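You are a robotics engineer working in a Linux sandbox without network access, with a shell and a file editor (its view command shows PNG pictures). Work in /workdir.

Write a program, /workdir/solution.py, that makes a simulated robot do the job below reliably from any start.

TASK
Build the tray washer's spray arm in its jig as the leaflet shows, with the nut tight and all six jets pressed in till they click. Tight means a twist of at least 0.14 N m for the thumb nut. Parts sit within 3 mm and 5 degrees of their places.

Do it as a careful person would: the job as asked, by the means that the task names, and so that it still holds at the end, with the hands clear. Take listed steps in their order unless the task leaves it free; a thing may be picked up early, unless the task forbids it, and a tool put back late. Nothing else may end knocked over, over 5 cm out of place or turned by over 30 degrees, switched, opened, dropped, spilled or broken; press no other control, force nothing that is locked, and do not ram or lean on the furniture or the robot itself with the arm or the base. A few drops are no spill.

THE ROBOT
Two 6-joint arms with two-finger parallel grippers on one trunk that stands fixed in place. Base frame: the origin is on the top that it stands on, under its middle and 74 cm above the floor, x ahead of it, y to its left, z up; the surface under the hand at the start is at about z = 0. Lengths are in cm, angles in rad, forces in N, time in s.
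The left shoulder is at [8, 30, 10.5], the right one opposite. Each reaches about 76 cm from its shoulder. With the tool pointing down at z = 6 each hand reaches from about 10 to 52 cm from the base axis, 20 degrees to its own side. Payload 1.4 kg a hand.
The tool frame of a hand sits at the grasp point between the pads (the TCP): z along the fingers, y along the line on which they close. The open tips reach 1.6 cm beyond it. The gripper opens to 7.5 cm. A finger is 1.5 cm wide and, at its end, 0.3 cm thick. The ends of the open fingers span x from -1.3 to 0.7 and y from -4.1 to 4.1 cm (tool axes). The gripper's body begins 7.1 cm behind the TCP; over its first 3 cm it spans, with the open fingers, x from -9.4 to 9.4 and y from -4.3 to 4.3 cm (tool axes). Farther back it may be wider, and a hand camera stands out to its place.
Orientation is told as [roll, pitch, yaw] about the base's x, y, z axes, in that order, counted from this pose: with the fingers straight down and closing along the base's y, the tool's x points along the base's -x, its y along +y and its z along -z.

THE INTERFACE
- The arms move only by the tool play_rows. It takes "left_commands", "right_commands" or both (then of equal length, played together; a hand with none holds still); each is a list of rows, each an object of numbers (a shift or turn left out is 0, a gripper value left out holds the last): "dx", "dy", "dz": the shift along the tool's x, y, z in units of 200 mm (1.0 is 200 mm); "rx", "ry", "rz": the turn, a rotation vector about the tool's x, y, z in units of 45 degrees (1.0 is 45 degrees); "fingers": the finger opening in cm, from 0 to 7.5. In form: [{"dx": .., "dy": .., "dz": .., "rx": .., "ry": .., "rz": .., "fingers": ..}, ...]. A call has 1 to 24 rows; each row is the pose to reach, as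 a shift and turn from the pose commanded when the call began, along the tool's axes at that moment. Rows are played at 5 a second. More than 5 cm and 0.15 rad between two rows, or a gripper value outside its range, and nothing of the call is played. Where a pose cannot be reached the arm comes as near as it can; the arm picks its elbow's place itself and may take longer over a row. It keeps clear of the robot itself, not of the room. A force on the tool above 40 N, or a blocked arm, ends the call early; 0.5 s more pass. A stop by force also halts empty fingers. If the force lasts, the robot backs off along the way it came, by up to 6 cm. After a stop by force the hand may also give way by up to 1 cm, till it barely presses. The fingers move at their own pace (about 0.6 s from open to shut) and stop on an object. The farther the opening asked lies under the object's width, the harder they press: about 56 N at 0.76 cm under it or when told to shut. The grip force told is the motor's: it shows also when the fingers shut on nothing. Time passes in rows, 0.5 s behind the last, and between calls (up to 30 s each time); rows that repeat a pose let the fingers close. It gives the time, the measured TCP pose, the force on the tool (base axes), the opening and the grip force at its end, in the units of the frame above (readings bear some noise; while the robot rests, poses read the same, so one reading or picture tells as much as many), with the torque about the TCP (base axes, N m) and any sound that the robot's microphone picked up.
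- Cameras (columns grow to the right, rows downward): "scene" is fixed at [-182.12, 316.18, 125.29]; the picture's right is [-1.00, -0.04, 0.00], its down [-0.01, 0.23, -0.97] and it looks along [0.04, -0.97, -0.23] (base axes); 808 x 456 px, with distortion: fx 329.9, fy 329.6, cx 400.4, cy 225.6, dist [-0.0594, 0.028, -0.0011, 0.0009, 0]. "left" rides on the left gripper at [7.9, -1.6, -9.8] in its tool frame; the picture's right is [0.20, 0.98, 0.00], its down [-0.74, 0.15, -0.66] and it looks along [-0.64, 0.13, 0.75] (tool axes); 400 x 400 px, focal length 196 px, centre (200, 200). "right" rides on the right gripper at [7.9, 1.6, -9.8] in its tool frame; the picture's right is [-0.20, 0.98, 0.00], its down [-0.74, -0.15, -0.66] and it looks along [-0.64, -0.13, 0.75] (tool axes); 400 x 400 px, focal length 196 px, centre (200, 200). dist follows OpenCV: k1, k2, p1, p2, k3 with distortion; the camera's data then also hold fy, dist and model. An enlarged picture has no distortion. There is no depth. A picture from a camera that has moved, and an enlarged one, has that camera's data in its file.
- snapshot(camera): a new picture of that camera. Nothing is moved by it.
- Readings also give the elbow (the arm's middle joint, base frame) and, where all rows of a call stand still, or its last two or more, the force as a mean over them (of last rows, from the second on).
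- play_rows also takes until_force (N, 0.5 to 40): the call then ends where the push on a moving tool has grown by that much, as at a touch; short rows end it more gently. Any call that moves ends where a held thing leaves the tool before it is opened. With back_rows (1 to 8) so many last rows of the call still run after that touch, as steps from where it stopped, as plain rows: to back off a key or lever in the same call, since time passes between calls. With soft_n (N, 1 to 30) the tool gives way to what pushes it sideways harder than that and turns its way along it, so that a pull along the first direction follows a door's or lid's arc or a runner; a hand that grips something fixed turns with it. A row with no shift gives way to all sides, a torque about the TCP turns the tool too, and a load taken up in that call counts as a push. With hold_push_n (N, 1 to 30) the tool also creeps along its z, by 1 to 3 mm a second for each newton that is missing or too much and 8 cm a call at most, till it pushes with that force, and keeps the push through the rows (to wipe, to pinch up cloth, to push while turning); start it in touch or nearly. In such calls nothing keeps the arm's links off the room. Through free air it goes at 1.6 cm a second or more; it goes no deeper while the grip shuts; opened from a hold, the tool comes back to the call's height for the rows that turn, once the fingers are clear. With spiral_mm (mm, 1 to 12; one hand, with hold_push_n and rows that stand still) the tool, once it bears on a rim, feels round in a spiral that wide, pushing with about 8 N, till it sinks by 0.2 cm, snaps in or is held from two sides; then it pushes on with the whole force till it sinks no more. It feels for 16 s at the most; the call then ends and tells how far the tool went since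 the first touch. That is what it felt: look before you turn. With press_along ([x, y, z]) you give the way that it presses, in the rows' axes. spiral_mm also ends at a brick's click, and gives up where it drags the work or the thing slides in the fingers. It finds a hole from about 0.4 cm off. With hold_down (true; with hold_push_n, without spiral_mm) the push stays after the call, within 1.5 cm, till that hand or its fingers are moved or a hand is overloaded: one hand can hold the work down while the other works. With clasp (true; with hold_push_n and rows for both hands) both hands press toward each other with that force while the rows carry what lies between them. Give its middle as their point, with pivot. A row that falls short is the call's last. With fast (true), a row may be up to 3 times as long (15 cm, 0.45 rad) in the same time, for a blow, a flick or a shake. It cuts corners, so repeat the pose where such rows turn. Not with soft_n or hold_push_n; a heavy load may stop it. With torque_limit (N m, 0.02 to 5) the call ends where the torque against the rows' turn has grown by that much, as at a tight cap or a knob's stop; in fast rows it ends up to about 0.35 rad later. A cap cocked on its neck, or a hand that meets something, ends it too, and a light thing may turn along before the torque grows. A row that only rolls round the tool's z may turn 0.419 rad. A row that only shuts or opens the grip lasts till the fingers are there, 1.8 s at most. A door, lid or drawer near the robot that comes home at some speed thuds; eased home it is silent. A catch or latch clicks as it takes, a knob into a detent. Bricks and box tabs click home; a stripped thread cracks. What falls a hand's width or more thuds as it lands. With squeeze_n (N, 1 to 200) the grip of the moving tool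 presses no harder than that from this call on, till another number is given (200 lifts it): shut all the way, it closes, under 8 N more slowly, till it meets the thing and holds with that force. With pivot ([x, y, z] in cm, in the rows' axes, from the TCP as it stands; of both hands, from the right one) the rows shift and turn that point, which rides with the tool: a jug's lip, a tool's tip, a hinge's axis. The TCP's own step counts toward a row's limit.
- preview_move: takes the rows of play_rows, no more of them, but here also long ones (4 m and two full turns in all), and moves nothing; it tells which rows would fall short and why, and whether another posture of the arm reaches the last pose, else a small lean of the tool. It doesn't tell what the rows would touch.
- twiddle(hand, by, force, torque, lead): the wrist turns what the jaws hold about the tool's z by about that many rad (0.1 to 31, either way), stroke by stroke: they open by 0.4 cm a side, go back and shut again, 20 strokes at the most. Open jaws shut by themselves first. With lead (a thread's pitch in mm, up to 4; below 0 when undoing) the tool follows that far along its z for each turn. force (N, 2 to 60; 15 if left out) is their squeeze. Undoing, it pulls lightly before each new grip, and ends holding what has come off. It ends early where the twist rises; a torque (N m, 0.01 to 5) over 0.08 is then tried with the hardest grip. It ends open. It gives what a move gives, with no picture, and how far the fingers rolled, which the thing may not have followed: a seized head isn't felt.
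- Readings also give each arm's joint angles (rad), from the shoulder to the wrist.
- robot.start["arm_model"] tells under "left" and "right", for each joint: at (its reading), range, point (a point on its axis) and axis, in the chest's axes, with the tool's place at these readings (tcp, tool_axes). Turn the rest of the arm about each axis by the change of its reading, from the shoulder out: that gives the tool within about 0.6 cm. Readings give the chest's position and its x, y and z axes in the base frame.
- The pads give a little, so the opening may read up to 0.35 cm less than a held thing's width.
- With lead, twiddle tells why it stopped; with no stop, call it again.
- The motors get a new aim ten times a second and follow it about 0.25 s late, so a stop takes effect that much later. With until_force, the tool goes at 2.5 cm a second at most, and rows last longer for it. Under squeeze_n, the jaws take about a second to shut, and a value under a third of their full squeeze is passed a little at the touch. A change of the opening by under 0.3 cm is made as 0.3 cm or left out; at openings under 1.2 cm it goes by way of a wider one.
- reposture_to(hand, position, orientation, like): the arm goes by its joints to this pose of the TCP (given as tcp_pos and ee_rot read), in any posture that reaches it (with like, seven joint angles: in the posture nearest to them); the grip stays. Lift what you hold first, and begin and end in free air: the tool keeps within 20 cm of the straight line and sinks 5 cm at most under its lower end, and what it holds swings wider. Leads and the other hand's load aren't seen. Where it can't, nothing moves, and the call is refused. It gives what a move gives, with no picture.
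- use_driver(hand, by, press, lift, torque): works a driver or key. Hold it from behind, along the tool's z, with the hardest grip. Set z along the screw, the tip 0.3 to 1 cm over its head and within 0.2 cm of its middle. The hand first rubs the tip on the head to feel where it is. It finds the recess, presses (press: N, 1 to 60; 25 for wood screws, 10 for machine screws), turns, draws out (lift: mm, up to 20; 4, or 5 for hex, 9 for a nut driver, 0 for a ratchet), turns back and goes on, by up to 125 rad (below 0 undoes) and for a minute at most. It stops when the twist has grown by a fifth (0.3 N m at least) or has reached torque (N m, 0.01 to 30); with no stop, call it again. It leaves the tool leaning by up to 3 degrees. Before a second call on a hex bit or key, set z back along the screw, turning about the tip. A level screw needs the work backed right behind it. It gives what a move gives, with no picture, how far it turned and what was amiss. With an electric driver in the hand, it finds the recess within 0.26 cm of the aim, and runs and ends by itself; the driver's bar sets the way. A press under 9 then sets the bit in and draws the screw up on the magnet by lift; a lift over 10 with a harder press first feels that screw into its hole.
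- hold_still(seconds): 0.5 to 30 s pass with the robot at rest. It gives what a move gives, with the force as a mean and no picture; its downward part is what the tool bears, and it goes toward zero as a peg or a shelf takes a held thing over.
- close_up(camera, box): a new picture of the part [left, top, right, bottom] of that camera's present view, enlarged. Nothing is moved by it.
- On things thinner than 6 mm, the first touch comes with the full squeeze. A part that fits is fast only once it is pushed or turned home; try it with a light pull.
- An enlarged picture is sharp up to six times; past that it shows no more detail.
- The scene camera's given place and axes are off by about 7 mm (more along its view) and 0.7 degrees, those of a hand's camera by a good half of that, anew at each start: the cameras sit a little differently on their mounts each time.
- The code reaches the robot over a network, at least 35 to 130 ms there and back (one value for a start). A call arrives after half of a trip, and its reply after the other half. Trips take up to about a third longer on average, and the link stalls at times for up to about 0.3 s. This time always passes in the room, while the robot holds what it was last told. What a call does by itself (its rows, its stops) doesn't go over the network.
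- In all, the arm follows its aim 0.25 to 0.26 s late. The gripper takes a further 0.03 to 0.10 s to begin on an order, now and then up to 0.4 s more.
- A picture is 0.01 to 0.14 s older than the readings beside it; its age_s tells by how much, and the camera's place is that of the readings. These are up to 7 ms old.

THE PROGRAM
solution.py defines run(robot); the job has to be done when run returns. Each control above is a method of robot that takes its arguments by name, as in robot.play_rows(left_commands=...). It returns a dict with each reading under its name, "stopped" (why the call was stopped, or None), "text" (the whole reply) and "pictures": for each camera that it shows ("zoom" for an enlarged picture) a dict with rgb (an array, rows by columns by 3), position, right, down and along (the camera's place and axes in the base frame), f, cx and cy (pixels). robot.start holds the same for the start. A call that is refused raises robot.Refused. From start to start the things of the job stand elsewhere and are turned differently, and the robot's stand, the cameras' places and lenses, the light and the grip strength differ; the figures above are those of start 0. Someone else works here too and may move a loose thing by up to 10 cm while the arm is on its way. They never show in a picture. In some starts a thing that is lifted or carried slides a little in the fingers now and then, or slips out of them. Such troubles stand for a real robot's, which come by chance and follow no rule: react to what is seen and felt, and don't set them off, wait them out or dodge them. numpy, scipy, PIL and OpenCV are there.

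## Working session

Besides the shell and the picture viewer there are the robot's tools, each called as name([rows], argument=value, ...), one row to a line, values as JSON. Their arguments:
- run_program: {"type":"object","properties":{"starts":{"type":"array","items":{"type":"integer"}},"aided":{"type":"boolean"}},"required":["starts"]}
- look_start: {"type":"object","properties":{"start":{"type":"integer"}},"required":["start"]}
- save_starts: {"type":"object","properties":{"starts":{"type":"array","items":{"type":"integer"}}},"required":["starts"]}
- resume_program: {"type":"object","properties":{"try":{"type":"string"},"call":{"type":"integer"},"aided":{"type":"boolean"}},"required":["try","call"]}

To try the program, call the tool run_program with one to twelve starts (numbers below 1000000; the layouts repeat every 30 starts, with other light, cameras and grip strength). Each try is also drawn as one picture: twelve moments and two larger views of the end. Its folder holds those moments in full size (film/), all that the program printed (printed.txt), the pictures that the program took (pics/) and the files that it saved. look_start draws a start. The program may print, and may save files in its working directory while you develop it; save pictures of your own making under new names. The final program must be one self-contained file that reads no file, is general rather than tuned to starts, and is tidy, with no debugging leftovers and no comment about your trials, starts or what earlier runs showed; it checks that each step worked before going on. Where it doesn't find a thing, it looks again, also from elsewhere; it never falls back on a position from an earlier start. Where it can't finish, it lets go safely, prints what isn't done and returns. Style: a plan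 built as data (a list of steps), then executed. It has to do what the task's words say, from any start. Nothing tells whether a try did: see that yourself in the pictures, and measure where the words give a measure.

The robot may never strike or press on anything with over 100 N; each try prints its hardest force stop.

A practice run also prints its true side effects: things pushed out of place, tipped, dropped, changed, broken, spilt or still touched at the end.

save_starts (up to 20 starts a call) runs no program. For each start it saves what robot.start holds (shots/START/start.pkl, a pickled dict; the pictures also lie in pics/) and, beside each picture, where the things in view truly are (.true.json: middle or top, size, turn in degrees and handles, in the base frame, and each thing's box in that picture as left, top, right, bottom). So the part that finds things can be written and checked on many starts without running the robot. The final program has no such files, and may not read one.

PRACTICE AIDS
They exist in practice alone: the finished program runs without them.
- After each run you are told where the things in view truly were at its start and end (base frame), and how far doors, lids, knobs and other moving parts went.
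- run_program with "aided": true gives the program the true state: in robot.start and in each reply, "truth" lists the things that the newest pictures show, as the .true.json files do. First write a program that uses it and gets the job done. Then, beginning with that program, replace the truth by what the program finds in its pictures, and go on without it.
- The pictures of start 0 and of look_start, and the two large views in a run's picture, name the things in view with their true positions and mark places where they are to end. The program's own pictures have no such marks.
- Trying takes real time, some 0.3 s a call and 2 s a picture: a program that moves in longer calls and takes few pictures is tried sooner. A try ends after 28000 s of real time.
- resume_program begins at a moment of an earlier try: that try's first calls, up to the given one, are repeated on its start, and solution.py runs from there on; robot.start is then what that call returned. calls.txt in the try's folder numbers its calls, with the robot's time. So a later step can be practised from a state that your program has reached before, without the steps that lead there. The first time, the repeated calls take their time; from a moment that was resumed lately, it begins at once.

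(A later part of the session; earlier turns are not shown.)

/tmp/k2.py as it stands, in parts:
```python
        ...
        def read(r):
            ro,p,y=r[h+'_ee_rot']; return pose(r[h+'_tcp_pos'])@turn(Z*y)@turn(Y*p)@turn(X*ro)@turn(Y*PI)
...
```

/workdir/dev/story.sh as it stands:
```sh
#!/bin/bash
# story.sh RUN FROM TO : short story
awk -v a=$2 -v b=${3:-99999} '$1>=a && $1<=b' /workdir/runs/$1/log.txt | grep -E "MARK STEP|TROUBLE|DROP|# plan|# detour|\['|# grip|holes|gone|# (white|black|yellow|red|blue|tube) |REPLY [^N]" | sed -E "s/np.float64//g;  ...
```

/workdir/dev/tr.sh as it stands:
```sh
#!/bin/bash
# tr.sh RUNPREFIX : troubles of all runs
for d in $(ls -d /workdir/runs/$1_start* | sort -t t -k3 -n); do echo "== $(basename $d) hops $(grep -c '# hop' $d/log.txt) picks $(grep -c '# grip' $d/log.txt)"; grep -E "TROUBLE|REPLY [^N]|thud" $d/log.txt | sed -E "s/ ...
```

run_program(starts=[213,243,150,107,108,109,110,111,112,113,114,115], aided=true)

```text
start 213: the program ran to its end; ended at 1642 s after 1207 calls; force stops 0; side effects: none; picture: runs/053_start213/film.png
truly, at the start (base frame, cm): spray tube middle [20.4, 23.7, 1.3], turned -149.0 degrees; end stopper middle [72.1, 27.6, 1.0], turned 78.0 degrees; blue jet middle [40.4, 42.7, 1.0], turned 30.0 degrees; blue jet middle [61.5, 33.4, 1.0], turned -97.0 degrees; blue jet middle [43.5, 20.6, 2.2], turned -99.0 degrees; blue jet middle [66.7, 23.4, 1.0], turned -4.0 degrees; red jet middle [42.9, 36.9, 1.1], turned 63.0 degrees; red jet middle [44.0, 6.8, 1.1], turned -154.0 degrees; jet holder middle [54.8, 37.1, 1.2], turned -135.0 degrees; leaflet middle [60.1, -7.4, 13.3], turned -135.0 degrees
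truly, at the end (base frame, cm): brass axle middle [36.4, 11.6, 4.6], turned -135.0 degrees; bearing ring middle [36.4, 11.7, 3.2], turned -6.0 degrees; spray tube middle [36.4, 11.6, 5.1], turned 45.0 degrees; end stopper middle [24.2, -0.5, 5.1], turned -135.0 degrees; thumb nut middle [36.4, 11.6, 7.3], turned 87.0 degrees; blue jet middle [40.3, 15.5, 6.9], turned 112.0 degrees; blue jet middle [43.8, 19.0, 6.9], turned 165.0 degrees; blue jet middle [32.5, 7.8, 6.9], turned -179.0 degrees; red jet middle [47.9, 23.1, 6.4], turned 104.0 degrees; red jet middle [24.9, 0.2, 6.4], turned -38.0 degrees; jet holder middle [54.8, 37.1, 1.2], turned -135.0 degrees
The spray arm is built.

start 243: the program ran to its end; ended at 1482 s after 1166 calls; force stops 0; side effects: none; picture: runs/053_start243/film.png
truly, at the start (base frame, cm): spray tube middle [20.4, 23.7, 1.3], turned -149.0 degrees; end stopper middle [72.1, 27.6, 1.0], turned 78.0 degrees; blue jet middle [40.4, 42.7, 1.0], turned 30.0 degrees; blue jet middle [61.5, 33.4, 1.0], turned -97.0 degrees; blue jet middle [43.5, 20.6, 2.2], turned -99.0 degrees; blue jet middle [66.7, 23.4, 1.0], turned -4.0 degrees; red jet middle [42.9, 36.9, 1.1], turned 63.0 degrees; red jet middle [44.0, 6.8, 1.1], turned -154.0 degrees; jet holder middle [54.8, 37.1, 1.2], turned -135.0 degrees; leaflet middle [60.1, -7.4, 13.3], turned -135.0 degrees
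truly, at the end (base frame, cm): brass axle middle [36.4, 11.6, 4.6], turned -135.0 degrees; bearing ring middle [36.5, 11.7, 3.2], turned 2.0 degrees; spray tube middle [36.4, 11.7, 5.1], turned 45.0 degrees; end stopper middle [24.3, -0.6, 5.1], turned -135.0 degrees; thumb nut middle [36.4, 11.6, 7.3], turned 91.0 degrees; blue jet middle [40.3, 15.6, 6.9], turned 113.0 degrees; blue jet middle [32.5, 7.8, 6.9], turned -180.0 degrees; blue jet middle [43.8, 19.1, 6.9], turned 84.0 degrees; blue jet middle [29.0, 4.2, 6.9], turned 152.0 degrees; red jet middle [47.8, 23.2, 6.5], turned 105.0 degrees; red jet middle [25.0, 0.1, 6.4], turned 150.0 degrees; jet holder middle [54.8, 37.1, 1.2], turned -135.0 degrees
The spray arm is built.

start 150: the program ran to its end; ended at 1473 s after 1224 calls; force stops 1, the hardest at 40 N; side effects: none; picture: runs/053_start150/film.png
truly, at the start (base frame, cm): spray tube middle [11.8, 1.8, 1.3], turned 87.0 degrees; end stopper middle [51.2, 44.3, 1.0], turned 132.0 degrees; end stopper middle [38.3, -16.0, 1.0], turned 174.0 degrees; thumb nut middle [44.9, -27.0, 0.8], turned 40.0 degrees; blue jet middle [38.9, 29.6, 1.0], turned -179.0 degrees; blue jet middle [35.2, 45.2, 1.0], turned -163.0 degrees; blue jet middle [34.9, 39.1, 1.0], turned -56.0 degrees; red jet middle [45.9, 37.0, 1.1], turned -100.0 degrees; jet holder middle [27.5, 40.0, 1.2], turned -90.0 degrees; leaflet middle [59.7, -0.3, 13.3], turned -91.0 degrees
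truly, at the end (base frame, cm): brass axle middle [32.5, 9.0, 4.6], turned -90.0 degrees; bearing ring middle [32.5, 9.0, 3.2], turned -109.0 degrees; spray tube middle [32.5, 8.9, 5.1], turned 90.0 degrees; end stopper middle [32.6, -8.3, 5.1], turned -90.0 degrees; thumb nut middle [32.5, 9.0, 7.3], turned -42.0 degrees; blue jet middle [32.6, -1.6, 6.9], turned -143.0 degrees; blue jet middle [32.5, 3.4, 6.9], turned -135.0 degrees; red jet middle [32.6, -7.3, 6.4], turned -157.0 degrees; jet holder middle [27.5, 40.0, 1.2], turned -90.0 degrees
The spray arm is built.

start 107: the program ran to its end; ended at 1246 s after 1038 calls; force stops 0; side effects: none; picture: runs/053_start107/film.png
truly, at the start (base frame, cm): brass axle middle [46.8, -34.7, 3.4], turned -110.0 degrees; spray tube middle [25.6, -8.4, 1.3], turned 95.0 degrees; end stopper middle [43.3, 26.6, 1.0], turned 98.0 degrees; blue jet middle [28.2, 38.0, 1.0], turned 47.0 degrees; blue jet middle [45.0, -8.0, 1.0], turned -53.0 degrees; blue jet middle [43.4, 19.7, 1.0], turned -112.0 degrees; red jet middle [37.9, 21.2, 1.1], turned -130.0 degrees; jet holder middle [27.5, 25.0, 1.2], turned -90.0 degrees; leaflet middle [61.9, -1.6, 13.3], turned -89.0 degrees
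truly, at the end (base frame, cm): brass axle middle [32.5, -6.0, 4.6], turned -90.0 degrees; bearing ring middle [32.5, -5.9, 3.2], turned -154.0 degrees; spray tube middle [32.5, -5.9, 5.1], turned 90.0 degrees; end stopper middle [32.4, 11.3, 5.1], turned 90.0 degrees; end stopper middle [32.5, -23.1, 5.1], turned -90.0 degrees; thumb nut middle [32.5, -6.0, 7.3], turned 60.0 degrees; blue jet middle [32.4, 4.6, 6.9], turned -75.0 degrees; red jet middle [32.5, -22.1, 6.4], turned -112.0 degrees; red jet middle [32.4, 10.3, 6.4], turned 91.0 degrees; jet holder middle [27.5, 25.0, 1.2], turned -90.0 degrees
The spray arm is built.

start 108: the program ran to its end; ended at 1423 s after 1129 calls; force stops 0; side effects: none; picture: runs/053_start108/film.png
truly, at the start (base frame, cm): brass axle middle [42.6, -8.7, 3.4], turned -160.0 degrees; spray tube middle [16.3, -6.6, 1.3], turned -62.0 degrees; end stopper middle [41.8, 14.8, 1.0], turned -43.0 degrees; end stopper middle [42.4, -24.5, 1.0], turned 130.0 degrees; thumb nut middle [37.2, -39.2, 0.8], turned 111.0 degrees; blue jet middle [41.5, 31.6, 1.0], turned 66.0 degrees; blue jet middle [35.1, 12.1, 1.0], turned 26.0 degrees; blue jet middle [34.0, -17.1, 2.2], turned 91.0 degrees; red jet middle [49.8, 30.5, 1.1], turned 61.0 degrees; jet holder middle [27.5, 25.0, 1.2], turned -90.0 degrees; leaflet middle [58.2, -5.2, 13.3], turned -90.0 degrees
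truly, at the end (base frame, cm): spray tube middle [32.5, -6.0, 5.1], turned -90.0 degrees; end stopper middle [32.6, 11.3, 5.1], turned 90.0 degrees; end stopper middle [32.5, -23.2, 5.1], turned -90.0 degrees; thumb nut middle [32.5, -6.0, 7.3], turned -101.0 degrees; blue jet middle [32.5, -11.5, 6.9], turned -177.0 degrees; blue jet middle [32.6, -0.5, 6.9], turned 179.0 degrees; blue jet middle [32.5, -16.5, 7.0], turned 120.0 degrees; blue jet middle [32.6, 4.5, 6.9], turned -165.0 degrees; red jet middle [32.6, 10.2, 6.5], turned -129.0 degrees; red jet middle [32.5, -22.2, 6.5], turned -84.0 degrees; jet holder middle [27.5, 25.0, 1.2], turned -90.0 degrees
The spray arm is built.

start 109: the program ran to its end; ended at 1330 s after 1007 calls; force stops 1, the hardest at 40 N; side effects: none; picture: runs/053_start109/film.png
truly, at the start (base frame, cm): brass axle middle [17.9, -21.4, 3.4], turned -158.0 degrees; bearing ring middle [33.2, -35.0, 0.6], turned 29.0 degrees; spray tube middle [23.3, 1.4, 1.3], turned -93.0 degrees; end stopper middle [31.5, 23.2, 1.0], turned 166.0 degrees; end stopper middle [34.8, -22.3, 1.0], turned -163.0 degrees; thumb nut middle [17.1, -2.1, 0.8], turned -41.0 degrees; blue jet middle [17.1, 8.5, 1.0], turned -87.0 degrees; blue jet middle [31.8, -1.2, 2.2], turned 29.0 degrees; red jet middle [37.2, 42.3, 1.1], turned -20.0 degrees; red jet middle [19.5, 24.1, 1.1], turned -11.0 degrees; jet holder middle [27.5, 35.0, 1.2], turned -90.0 degrees; leaflet middle [57.5, 5.1, 13.3], turned -86.0 degrees
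truly, at the end (base frame, cm): brass axle middle [32.5, 4.0, 4.6], turned -180.0 degrees; bearing ring middle [32.5, 4.1, 3.2], turned 136.0 degrees; spray tube middle [32.5, 4.0, 5.1], turned -90.0 degrees; end stopper middle [32.6, 21.2, 5.1], turned 90.0 degrees; end stopper middle [32.5, -13.3, 5.1], turned -90.0 degrees; thumb nut middle [32.5, 4.0, 7.3], turned -170.0 degrees; blue jet middle [32.5, -1.5, 6.9], turned 156.0 degrees; blue jet middle [32.5, 9.5, 6.9], turned -142.0 degrees; blue jet middle [32.5, -6.5, 6.9], turned -174.0 degrees; blue jet middle [32.6, 14.5, 6.9], turned -163.0 degrees; red jet middle [32.6, 20.2, 6.5], turned 98.0 degrees; red jet middle [32.5, -12.2, 6.5], turned 151.0 degrees; jet holder middle [27.5, 35.0, 1.2], turned -90.0 degrees
The spray arm is built.

start 110: the program ran to its end; ended at 1548 s after 1210 calls; force stops 0; side effects: none; picture: runs/053_start110/film.png
truly, at the start (base frame, cm): bearing ring middle [44.2, -15.4, 0.6], turned 0.0 degrees; spray tube middle [18.2, 26.4, 1.3], turned 95.0 degrees; end stopper middle [51.6, 47.4, 1.0], turned -123.0 degrees; blue jet middle [38.9, 47.2, 1.0], turned 166.0 degrees; red jet middle [38.9, 26.9, 1.1], turned 127.0 degrees; leaflet middle [58.0, 16.1, 13.3], turned -86.0 degrees; jet holder middle [27.5, 50.0, 1.2], turned -90.0 degrees
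truly, at the end (base frame, cm): brass axle middle [32.5, 18.9, 4.6], turned 90.0 degrees; bearing ring middle [32.5, 18.9, 3.2], turned 9.0 degrees; spray tube middle [32.5, 18.9, 5.1], turned -90.0 degrees; end stopper middle [32.6, 36.1, 5.1], turned 90.0 degrees; thumb nut middle [32.5, 18.9, 7.3], turned 83.0 degrees; blue jet middle [32.5, 29.4, 6.9], turned 118.0 degrees; blue jet middle [32.5, 13.4, 6.9], turned -159.0 degrees; blue jet middle [32.5, 24.4, 6.9], turned -142.0 degrees; red jet middle [32.5, 35.1, 6.4], turned 119.0 degrees; jet holder middle [27.5, 50.0, 1.2], turned -90.0 degrees
The spray arm is built.

start 111: the program ran to its end; ended at 1365 s after 1003 calls; force stops 0; side effects: none; picture: runs/053_start111/film.png
truly, at the start (base frame, cm): bearing ring middle [42.2, -32.7, 0.6], turned -94.0 degrees; spray tube middle [21.4, -24.4, 1.3], turned -84.0 degrees; blue jet middle [34.6, -27.3, 2.2], turned -77.0 degrees; red jet middle [51.9, 16.8, 1.1], turned -98.0 degrees; leaflet middle [59.4, -18.1, 13.3], turned -82.0 degrees; jet holder middle [27.5, 10.0, 1.2], turned -90.0 degrees
truly, at the end (base frame, cm): spray tube middle [32.5, -20.9, 5.1], turned 90.0 degrees; end stopper middle [32.5, -38.1, 5.1], turned -90.0 degrees; red jet middle [32.5, -37.1, 6.4], turned -131.0 degrees; jet holder middle [27.5, 10.0, 1.2], turned -90.0 degrees
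The spray arm is built.

start 112: the program ran to its end; ended at 1294 s after 1055 calls; force stops 0; side effects: none; picture: runs/053_start112/film.png
truly, at the start (base frame, cm): bearing ring middle [38.3, -10.6, 0.6], turned 83.0 degrees; spray tube middle [16.1, 1.9, 1.3], turned -91.0 degrees; end stopper middle [35.2, 15.8, 1.0], turned -141.0 degrees; red jet middle [39.7, 25.8, 1.1], turned 49.0 degrees; red jet middle [38.3, 32.0, 1.1], turned -111.0 degrees; jet holder middle [22.5, 35.0, 1.2], turned -90.0 degrees; leaflet middle [55.4, 8.7, 13.3], turned -89.0 degrees
truly, at the end (base frame, cm): spray tube middle [27.5, 4.1, 5.1], turned -90.0 degrees; end stopper middle [27.5, -13.1, 5.1], turned -90.0 degrees; red jet middle [27.5, -12.1, 6.4], turned -75.0 degrees; jet holder middle [22.5, 35.0, 1.2], turned -90.0 degrees
The spray arm is built.

start 113: the program ran to its end; ended at 1200 s after 915 calls; force stops 0; side effects: none; picture: runs/053_start113/film.png
truly, at the start (base frame, cm): bearing ring middle [54.1, -53.9, 0.6], turned -145.0 degrees; spray tube middle [17.2, -19.6, 1.3], turned -85.0 degrees; end stopper middle [29.6, 27.0, 1.0], turned 88.0 degrees; end stopper middle [41.5, -49.4, 1.0], turned 68.0 degrees; thumb nut middle [44.0, -31.0, 0.8], turned 132.0 degrees; blue jet middle [44.7, -14.9, 1.0], turned -107.0 degrees; blue jet middle [32.9, -14.7, 2.2], turned 177.0 degrees; blue jet middle [45.9, -10.9, 1.0], turned 3.0 degrees; leaflet middle [58.8, -18.8, 13.3], turned -91.0 degrees; jet holder middle [27.5, 10.0, 1.2], turned -90.0 degrees
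truly, at the end (base frame, cm): spray tube middle [32.5, -21.0, 5.1], turned 90.0 degrees; end stopper middle [32.6, -3.8, 5.1], turned 90.0 degrees; end stopper middle [32.5, -38.2, 5.1], turned -90.0 degrees; blue jet middle [32.6, -10.5, 6.9], turned 142.0 degrees; blue jet middle [32.5, -31.5, 6.9], turned -154.0 degrees; red jet middle [32.5, -37.2, 6.5], turned -118.0 degrees; red jet middle [32.6, -4.8, 6.4], turned 61.0 degrees; jet holder middle [27.5, 10.0, 1.2], turned -90.0 degrees
The spray arm is built.

start 114: the program ran to its end; ended at 1295 s after 958 calls; force stops 0; side effects: none; picture: runs/053_start114/film.png
truly, at the start (base frame, cm): brass axle middle [35.7, -13.4, 3.4], turned 150.0 degrees; spray tube middle [10.6, -13.9, 1.3], turned 160.0 degrees; end stopper middle [35.7, -35.0, 1.0], turned 128.0 degrees; red jet middle [34.2, 16.7, 1.1], turned -174.0 degrees; red jet middle [36.9, 23.7, 1.1], turned -115.0 degrees; jet holder middle [22.5, 35.0, 1.2], turned -90.0 degrees; leaflet middle [53.5, -4.0, 13.3], turned -93.0 degrees
truly, at the end (base frame, cm): brass axle middle [27.5, 4.0, 4.6], turned 180.0 degrees; spray tube middle [27.5, 4.1, 5.1], turned -90.0 degrees; end stopper middle [27.4, -13.1, 5.1], turned -90.0 degrees; thumb nut middle [27.5, 4.0, 7.3], turned -17.0 degrees; blue jet middle [27.5, 14.6, 6.9], turned -158.0 degrees; blue jet middle [27.4, -6.4, 6.9], turned 150.0 degrees; blue jet middle [27.5, 9.6, 6.9], turned -162.0 degrees; blue jet middle [27.5, -1.5, 6.9], turned 166.0 degrees; red jet middle [27.4, -12.1, 6.5], turned 29.0 degrees; jet holder middle [22.5, 35.0, 1.2], turned -90.0 degrees
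The spray arm is built.

start 115: the program ran to its end; ended at 1468 s after 1129 calls; force stops 0; side effects: none; picture: runs/053_start115/film.png
truly, at the start (base frame, cm): brass axle middle [39.0, -41.1, 3.4], turned -92.0 degrees; bearing ring middle [34.1, -33.7, 0.6], turned -46.0 degrees; spray tube middle [23.1, -14.8, 1.3], turned -95.0 degrees; blue jet middle [43.5, 12.1, 1.0], turned 20.0 degrees; red jet middle [42.6, 23.3, 1.1], turned -111.0 degrees; jet holder middle [27.5, 20.0, 1.2], turned -90.0 degrees; leaflet middle [59.1, -15.4, 13.3], turned -96.0 degrees
truly, at the end (base frame, cm): spray tube middle [32.5, -10.9, 5.1], turned -90.0 degrees; end stopper middle [32.6, -28.1, 5.1], turned -90.0 degrees; end stopper middle [32.4, 6.3, 5.1], turned 90.0 degrees; blue jet middle [32.5, -0.4, 6.9], turned 180.0 degrees; red jet middle [32.6, -27.1, 6.4], turned -129.0 degrees; red jet middle [32.4, 5.3, 6.4], turned -163.0 degrees; jet holder middle [27.5, 20.0, 1.2], turned -90.0 degrees
The spray arm is built.
```

```bash
cd /workdir && bash dev/tr.sh 053 8; cat > dev/fin.py <<'E'
# fin.py RUNNO: last true heights of all parts near the tube, and snaps heard
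import glob,ast,sys,numpy as np
for d in sorted(glob.glob('/workdir/runs/%s_*'%sys.argv[1])):
    seen={}; T=[ast.literal_eval(l.split(' ',1)[1]) for l in open(d+'/truth.txt')]
    tube=[t for S in T for t in S if 'tube' in t[0]][-1]; c=np.array(tube[1]); u=np.array([np.cos(np.radians(tube[2])),np.sin(np.radians(tube[2])),0])
    for S in T:
        for t in S:
            p=np.array(t[1])-c; a=p@u
            if np.hypot(*(p-a*u)[:2])<0.5 and t[1][2]>2.5 and 'tube' not in t[0]:
                k=t[0].split()[-2][0]+t[0].split()[-1][0]; seen[k,0 if k in('ba','br','tn') else int(np.sign(a))*(1+(abs(a)>8)+(abs(a)>14))]=(abs(a) if k=='es' else t[1][2])
    print(d.split('start')[-1],' '.join('%s%.1f'%(k[0],v) for k,v in sorted(seen.items())),'snaps',open(d+'/log.txt').read().count("['heard: snap"))
E
python dev/fin.py 053; grep -c -E "push .* -?0\.(06|11) \[" runs/053_*/log.txt | tr '\n' ' '
```

```text
== 053_start107 hops 0 picks 17
== 053_start108 hops 0 picks 21
== 053_start109 hops 2 picks 16
149 REPLY stopped in row 4 (right hand): the held thing left the tool; the commanded pose is now the measured one []
149 set the axle into the jig's pocket 'the arm was stopped on its way'
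635 REPLY stopped in row 2 (right hand): the force on the tool passed its limit at 40 N (the readings are from after the stop); th
== 053_start110 hops 5 picks 18
164 put the bearing ring over the axle 'the ring is not where it seemed to be'
== 053_start111 hops 0 picks 17
== 053_start112 hops 2 picks 19
== 053_start113 hops 0 picks 15
== 053_start114 hops 0 picks 16
== 053_start115 hops 0 picks 19
668 REPLY stopped in row 4 (left hand): the held thing left the tool; the commanded pose is now the measured one []
668 press a blue jet in 'the arm was stopped on its way'
== 053_start150 hops 7 picks 19
659 REPLY stopped in row 2 (left hand): the force on the tool passed its limit at 40 N (the readings are from after the stop); the
== 053_start213 hops 0 picks 20
152 set the axle into the jig's pocket 'the axle does not sit as it should'
210 put the bearing ring over the axle Refused('row 1 steps farther than a row can; nothing moved'
595 REPLY stopped in row 2 (right hand): the arm was blocked; the commanded pose is now the measured one []
== 053_start243 hops 0 picks 20
516 REPLY stopped in row 2 (right hand): the arm was blocked; the commanded pose is now the measured one []
798 press a blue jet in 'the blue jet does not lie as expected'
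107 ba4.6 bj6.9 bj6.9 bj6.9 bj6.9 br3.2 es17.2 es17.2 rj6.4 rj6.4 tn7.3 snaps 6
108 ba4.6 bj6.9 bj6.9 bj6.9 bj7.0 br3.2 es17.3 es17.2 rj6.5 rj6.5 tn7.3 snaps 6
109 ba4.6 bj12.2 bj6.9 bj6.9 bj6.9 bj6.9 br3.2 es17.2 es17.3 rj6.5 rj6.5 tn7.3 snaps 6
110 ba4.6 bj6.9 bj6.9 bj6.9 bj6.9 br3.2 es17.2 es17.2 rj6.4 rj6.5 tn7.3 snaps 6
111 ba4.6 bj6.9 bj6.9 bj6.9 bj6.9 br3.2 es17.2 es17.2 rj6.4 rj6.4 tn7.3 snaps 6
112 ba4.6 bj6.9 bj6.9 bj6.9 bj6.9 br3.2 es17.0 es17.2 rj6.5 rj6.4 tn7.3 snaps 6
113 ba4.6 bj6.9 bj6.9 bj6.9 bj6.9 br3.2 es17.2 es17.2 rj6.5 rj16.7 rj6.4 tn7.3 snaps 6
114 ba4.6 bj6.9 bj6.9 bj6.9 bj6.9 br3.2 es17.2 es17.2 rj6.5 rj6.5 tn7.3 snaps 6
115 ba4.6 bj6.9 bj6.9 bj6.9 bj6.9 br3.2 es17.2 es17.2 rj6.4 rj6.4 tn7.3 snaps 6
150 ba4.6 bj6.9 bj6.9 bj6.9 bj6.9 br3.2 es17.2 es17.2 rj6.4 rj6.5 tn7.3 snaps 6
213 ba4.6 bj6.9 bj6.9 bj6.9 bj6.9 br3.2 es17.2 es17.3 rj6.4 rj6.4 tn7.3 snaps 6
243 ba4.6 bj6.9 bj6.9 bj6.9 bj6.9 br3.2 es17.3 es17.1 rj6.4 rj6.5 tn7.3 snaps 6
runs/053_start107/log.txt:0 runs/053_start108/log.txt:0 runs/053_start109/log.txt:0 runs/053_start110/log.txt:8 runs/053_start111/log.txt:0 runs/053_start112/log.txt:7 runs/053_start113/log.txt:0 runs/053_start114/log.txt:0 runs/053_start115/log.txt:1 runs/053_start150/log.txt:9 runs/053_start213/log.txt:0 runs/053_start243/log.txt:0 
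```

```bash
cd /workdir && ls && ls runs | tail -15 && wc -l src/*
```

```text
dev
pics
runs
shots
solution.py
src
src_v1
src_v10
src_v2
src_v3
src_v4
src_v5
src_v7
src_v8
src_v9
start0
050_start120
051_start93
052_start93
053_start107
053_start108
053_start109
053_start110
053_start111
053_start112
053_start113
053_start114
053_start115
053_start150
053_start213
053_start243
   191 src/a_geometry.py
   149 src/b_models.py
   266 src/c_estimation.py
   259 src/d_pictures.py
   523 src/e_finding.py
   417 src/f_planning.py
   184 src/g_moving.py
   365 src/h_handling.py
   201 src/i_job.py
  2555 total
```

```bash
cd /workdir && cat src/g_moving.py
```

```text
# ------------------------------------------------------------------------------------------------
# Moving and looking
# ------------------------------------------------------------------------------------------------

class Trouble(Exception):
    """An attempt has failed; the job may go on with another one."""


# Poses of the survey: reach, bearing (inward from the arm's foot), height, lean of the tool.
SURVEY = [(20, -0.3, 15, 0), (20, 0.3, 15, 0), (20, 0.85, 15, 0), (20, 1.35, 15, 0),
          (26, 1.1, 22, -0.4), (26, 0.55, 22, -0.4), (26, 0, 22, -0.4), (26, -0.55, 22, -0.4),
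          (26, -1.1, 22, -0.4), (20, -1.4, 15, 0), (20, -0.85, 15, 0)]
PARKED = SURVEY[-1]


class Body:
    """The robot with what it knows: moves the arms and takes pictures."""

    def __init__(self, robot):
        self.robot, self.scene = robot, Scene(robot.start)
        self.planner, self.arms = Planner(self.scene), self.scene.arms
        self.heard, self.surveys, self.unsure = "", 0, []

    def call(self, control, **arguments):
        reply = getattr(self.robot, control)(**arguments)
        if "left_tcp_pos" in reply:
            for arm in self.arms:
                arm.note(reply)
                arm.wander(arm.joints)
        self.heard += "".join(line for line in reply["text"].splitlines() if line.startswith("heard"))
        return reply

    def load(self, arm):
        return next((thing for thing in self.scene.things if thing.hand is arm), None)

    def play(self, arm, postures, gap=None, rest=1, start=None, **options):
        """Moves the motors' aim as from a posture, the present one if none is given, through some
        others; gives the reason if the arm was stopped."""
        start = arm.joints if start is None else start
        poses, origin = list(arm.chain.forward(np.array(postures))), arm.chain.forward(start)
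        poses += poses[-1:] * rest
        arm.aim, short = arm.aim + postures[-1] - start, False
        for first in range(0, len(poses), 22):
            chunk = poses[first - short:first + 22]
            steps = [six(inv(origin) @ T) / np.repeat([20, PI / 4], 3) for T in chunk]
            rows = [dict(zip(("dx", "dy", "dz", "rx", "ry", "rz"), step.tolist())) for step in steps]
            if gap is not None:
                rows = [dict(row, fingers=float(np.clip(gap, 0, 7.5))) for row in rows]
            reply = self.call("play_rows", **{arm.name + "_commands": rows}, **options)
            if reply["stopped"]:
                arm.aim = arm.joints
                return reply["stopped"]
            short |= "out of reach" in reply["text"]
            origin = arm.chain.forward(arm.joints) if short else chunk[-1]
        if short:
            arm.aim = arm.joints + arm.chain.lead(arm.joints, -arm.force)
        return None

    def bear(self, arm, aim):
        """Sets the motors' aim, which leads the arm while it pushes."""
        return self.play(arm, rows_along(arm.chain, [arm.aim, aim], 2.0), start=arm.aim)

    def ease(self, arm):
        """Takes the push off the tool."""
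        for _ in range(3):
            if abs((arm.aim - arm.joints) * Chain.STIFFNESS).max() > 70:
                self.bear(arm, arm.joints)

    def set_fingers(self, arm, gap, **options):
        self.play(arm, [arm.joints], gap, rest=2, **options)

    def step_to(self, arm, target, stride=1.5, **options):
        """One straight move of the tool toward a true pose."""
        here = arm.pose
        way = six(inv(here) @ target)
        count = int(max(norm(way[:3]) / stride, norm(way[3:]) / 0.1)) + 1
        postures = arm.joints_for(np.array([between(here, target, (k + 1) / count)
                                            for k in range(count)]))
        if arm.chain.room(postures).min() < -0.3:
            raise Trouble("a pose is out of reach")
        play, base = arm.play, arm.joints[0]
        for posture in postures:
            if abs(posture[0] - base - play) > 0.0006:
                play = -np.sign(posture[0] - base - play) * arm.PLAY
            base = posture[0] = posture[0] - play
        return self.play(arm, postures, **options)

    def glide(self, arm, target, within=0.1, rounds=5, **options):
        """Moves the tool straight to a true pose, and makes up for where it falls short."""
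        for _ in range(rounds):
            miss = six(inv(arm.pose) @ target)
            if norm(miss[:3]) < within and norm(miss[3:]) < 0.005 + within / 10:
                break
            stopped = self.step_to(arm, target, **options)
            if stopped:
                return stopped
        arm.aim = arm.joints
        return None

    def travel(self, arm, target, gap=None, within=0.4):
        """Takes the tool to a true pose round all that is in the way, the other arm parked."""
        self.park(next(other for other in self.arms if other is not arm))
        self.swing_to(arm, arm.joints_for(target), gap)
        if self.glide(arm, target, within, rounds=2):
            raise Trouble("the arm has met something")

    def swing_to(self, arm, goal, gap=None):
        if np.isnan(goal).any():
            raise Trouble("a pose is out of reach")
        path = self.planner.route(arm, goal, max(arm.gap, gap or 0), self.load(arm))
        if path is None:
            raise Trouble("there is no free way for the arm")
        if self.play(arm, path, gap):
            raise Trouble("the arm was stopped on its way")

    def survey_posture(self, arm, reach, bearing, height, lean):
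        return arm.chain.inverse(shift(*arm.foot[:2, 3], height) @ turn(-Z * arm.side * bearing)
                                 @ shift(reach) @ DOWN @ turn(Y * lean))

    def park(self, arm):
        goal = self.survey_posture(arm, *PARKED)
        if abs(goal - arm.joints).max() > 0.2:
            self.swing_to(arm, goal)

    def snap(self, arm):
        return Picture(arm, self.call("snapshot", camera=arm.name)["pictures"][arm.name])

    def zoom(self, arm, points, border=0.8):
        """An enlarged picture of some points in the base frame, with a border round them."""
        view = arm.view
        points = carry(inv(arm.pose @ arm.mount.value), points)
        pixels = view.project(points)
        low, high = pixels.min(0), pixels.max(0)
        size = np.clip(max(high - low) + 2 * border * view.f / max(points[:, 2].mean(), 5),
                       view.size / 5.5, view.size)
        corner = np.clip((low + high - size) / 2, 0, view.size - size)
        box = [int(value) for value in (*corner, *(corner.astype(int) + int(size)))]
        return Picture(arm, self.call("close_up", camera=arm.name, box=box)["pictures"]["zoom"])

    def calibrate_camera(self, arm):
        """Finds where a camera truly sits from its view of the fingers at two openings."""
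        for gap in (3.0, 7.5):
            self.set_fingers(arm, gap)
            self.set_fingers(arm, gap)
            ends = carry(arm.pose, [(0, side * gap / 2, z) for side in (-1, 1) for z in (TIP, -4)])
            self.scene.measure_fingers(self.zoom(arm, ends, 1.2))

    def first_survey(self):
        """Looks over the whole table with both hands, to learn the arms' errors and find the things."""
        scene, pictures = self.scene, []
        for arm in self.arms:
            for place in SURVEY:
                goal = self.survey_posture(arm, *place)
                self.play(arm, rows_along(arm.chain, [arm.joints, goal], 4), 7.5)
                if place is SURVEY[0]:
                    self.calibrate_camera(arm)
                pictures.append(self.snap(arm))
        pictures += [arm.view for arm in self.arms]
        calibrate_joints(scene.belief, self.arms, pictures)
        for arm, foot in zip(self.arms, scene.every("foot")):
            foot.value = shift(*arm.stand.value[:2, 3])
        scene.find_large(pictures)
        scene.find_small(pictures, scene.missing())

    def survey(self, enough):
        """Looks over the table again, each time from other places, till enough() has been found."""
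        self.surveys += 1
        farther, aside = ((0, 0), (7, 0.25), (-3, -0.25))[self.surveys % 3]
        for arm in self.arms:
            self.park(next(other for other in self.arms if other is not arm))
            pictures = []
            for reach, bearing, height, lean in SURVEY:
                goal = self.survey_posture(arm, reach + farther, bearing + aside, height, lean)
                if np.min(self.scene.clearance(arm, goal[None], 7.5)) > 1.5:
                    self.swing_to(arm, goal, 7.5)
                    pictures.append(self.snap(arm))
            self.scene.review(pictures)
            for kind in COLOURS:
                if COLOURS[kind] not in HUES and not self.scene.one(kind):
                    self.scene.find_on_tops(pictures, kind)
            if enough():
                return
```

```bash
cd /workdir && ls runs/053_start213 && bash dev/story.sh 053_start213 140 230 | cut -c1-220 | head -70; sed -n 200,214p runs/053_start213/calls.txt | cut -c1-260
```

```text
calls.txt
film
film.png
fits
log.txt
moves.pkl
pics
printed.txt
replies.txt
solution.py
state
truth.txt
152 T 'the axle does not sit as it should')
158 ['axle0 0.56 45', 'axle0 0.41 0', 'stopper0 0.26 29', 'stopper0 0.26 75']
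163 ['axle0 0.59 45', 'axle0 0.40 0', 'stopper2 0.28 29', 'stopper2 0.26 210']
163 plan axle 0 [36.23 11.92 5.42] home 0.00 direct 0.00
177 grip axle 1.52 1.60 [0.02 -0.05 -0.14 0. -0.01 0. ]
204 MARK STEP 3 put the bearing ring over the axle
207 ['ring0 0.91 0', 'ring1 0.30 75', 'ring1 0.14 255']
207 plan ring 0 [12.7 2.81 0.6 ] home 0.06 direct 0.06
210 TROUBLE put the bearing ring over the axle Refused('row 1 steps farther than a row can; nothing moved')
215 ['ring0 0.91 0', 'ring1 0.41 59', 'ring1 0.24 239']
220 ['ring0 0.89 0', 'ring1 0.38 270', 'ring1 0.37 90', 'ring1 0.34 150']
220 plan ring 0 [12.83 2.84 0.6 ] home 0.06 direct 0.08
200 257.3 s play_rows
201 258.4 s play_rows
202 259.8 s play_rows
203 261.1 s play_rows
204 261.2 s close_up
205 266.7 s play_rows
206 266.9 s snapshot
207 267.1 s close_up
208 275.6 s play_rows
209 278.5 s play_rows
210 286.5 s play_rows
211 289.3 s play_rows
212 290.4 s play_rows
213 290.5 s snapshot
214 290.8 s close_up
```

```bash
cd /workdir && grep -n "def rows_along" -A22 src/*.py | cut -d- -f3- | cut -c1-140; grep -n "def route" -A75 src/f_planning.py | cut -d- -f2- | cut -c1-140
```

```text
src/f_planning.py:408:def rows_along(chain, postures, step):
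    """Postures along a polygon, no more than a step and 0.13 rad of the tool apart."""
    rows = []
    for a, b in zip(postures, postures[1:]):
        tools = chain.forward(np.linspace(a, b, 9))
        shifts = norm(np.diff(tools[:, :3, 3], axis=0), axis=1)
        turns = norm(np.diff(tools[:, :3, :3], axis=0), axis=(1, 2)) / np.sqrt(2)
        count = int(np.ceil(8 * max(shifts.max() / step, turns.max() / 0.125) - 1e-6))
        rows += list(np.linspace(a, b, count + 1)[1:])
    return np.array(rows or [postures[-1]])
375:    def route(self, arm, goal, gap, load):
        """Postures that lead from the present one to a goal with room all round; None if none do."""
        start, rng = arm.joints, np.random.default_rng(0)
        ends = np.min(self.scene.clearance(arm, np.array([start, goal]), gap, load), axis=0)

        def judge(vias):
            path = rows_along(arm.chain, [start, *vias, goal], 2.5)
            if arm.chain.room(np.array(vias)).min() < min(0.0, arm.chain.room(start)):
                return np.inf, vias
            room = np.min(self.scene.clearance(arm, path, gap, load), axis=0)
            steps = np.arange(len(path))
            wanted = np.minimum(3, np.minimum(ends[0] + 0.8 * (steps + 1), ends[1] + 0.8 * steps[::-1]))
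            barred = room < np.minimum(0.4 * wanted, wanted - 0.5) - 0.1
            return 0.1 * len(path) + np.sum(np.maximum(wanted - room, 0) ** 2) + 100 * barred.any(), vias

        raised = np.eye(6)[1]
        lifts = ((0, 0), (0.2, 0), (0, 0.2), (0.2, 0.2), (0.45, 0.45), (0.1, 0.1), (0.1, 0))
        options = [[start - a * raised, goal - b * raised] for a, b in lifts]
        best = judge(options[0])
        if best[0] > 0.1 * len(rows_along(arm.chain, [start, goal], 2.5)) + 0.2:
            tucked = [np.r_[q[0], -0.2, 1.8, 1.2, PI / 2, q[5]] for q in (start, goal)]
            options.append([options[3][0], *tucked, options[3][1]])
            best = cheapest(map(judge, options))
        for attempt in range(150):
            if best[0] < (8 if attempt < 30 else 100):
                break
            vias = best[1] if len(best[1]) > 2 else [best[1][0], sum(best[1]) / 2, best[1][1]]
            shaken = [q + rng.normal(0, 0.25, 6) * (rng.random() < 0.5) for q in vias]
            best = cheapest([best, judge(shaken)])
        say("# route", round(best[0], 1), attempt, len(best[1]), ends)
        return rows_along(arm.chain, [start, *best[1], goal], 3.5) if best[0] < 100 else None


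def rows_along(chain, postures, step):
    """Postures along a polygon, no more than a step and 0.13 rad of the tool apart."""
    rows = []
    for a, b in zip(postures, postures[1:]):
        tools = chain.forward(np.linspace(a, b, 9))
        shifts = norm(np.diff(tools[:, :3, 3], axis=0), axis=1)
        turns = norm(np.diff(tools[:, :3, :3], axis=0), axis=(1, 2)) / np.sqrt(2)
        count = int(np.ceil(8 * max(shifts.max() / step, turns.max() / 0.125) - 1e-6))
        rows += list(np.linspace(a, b, count + 1)[1:])
    return np.array(rows or [postures[-1]])
```

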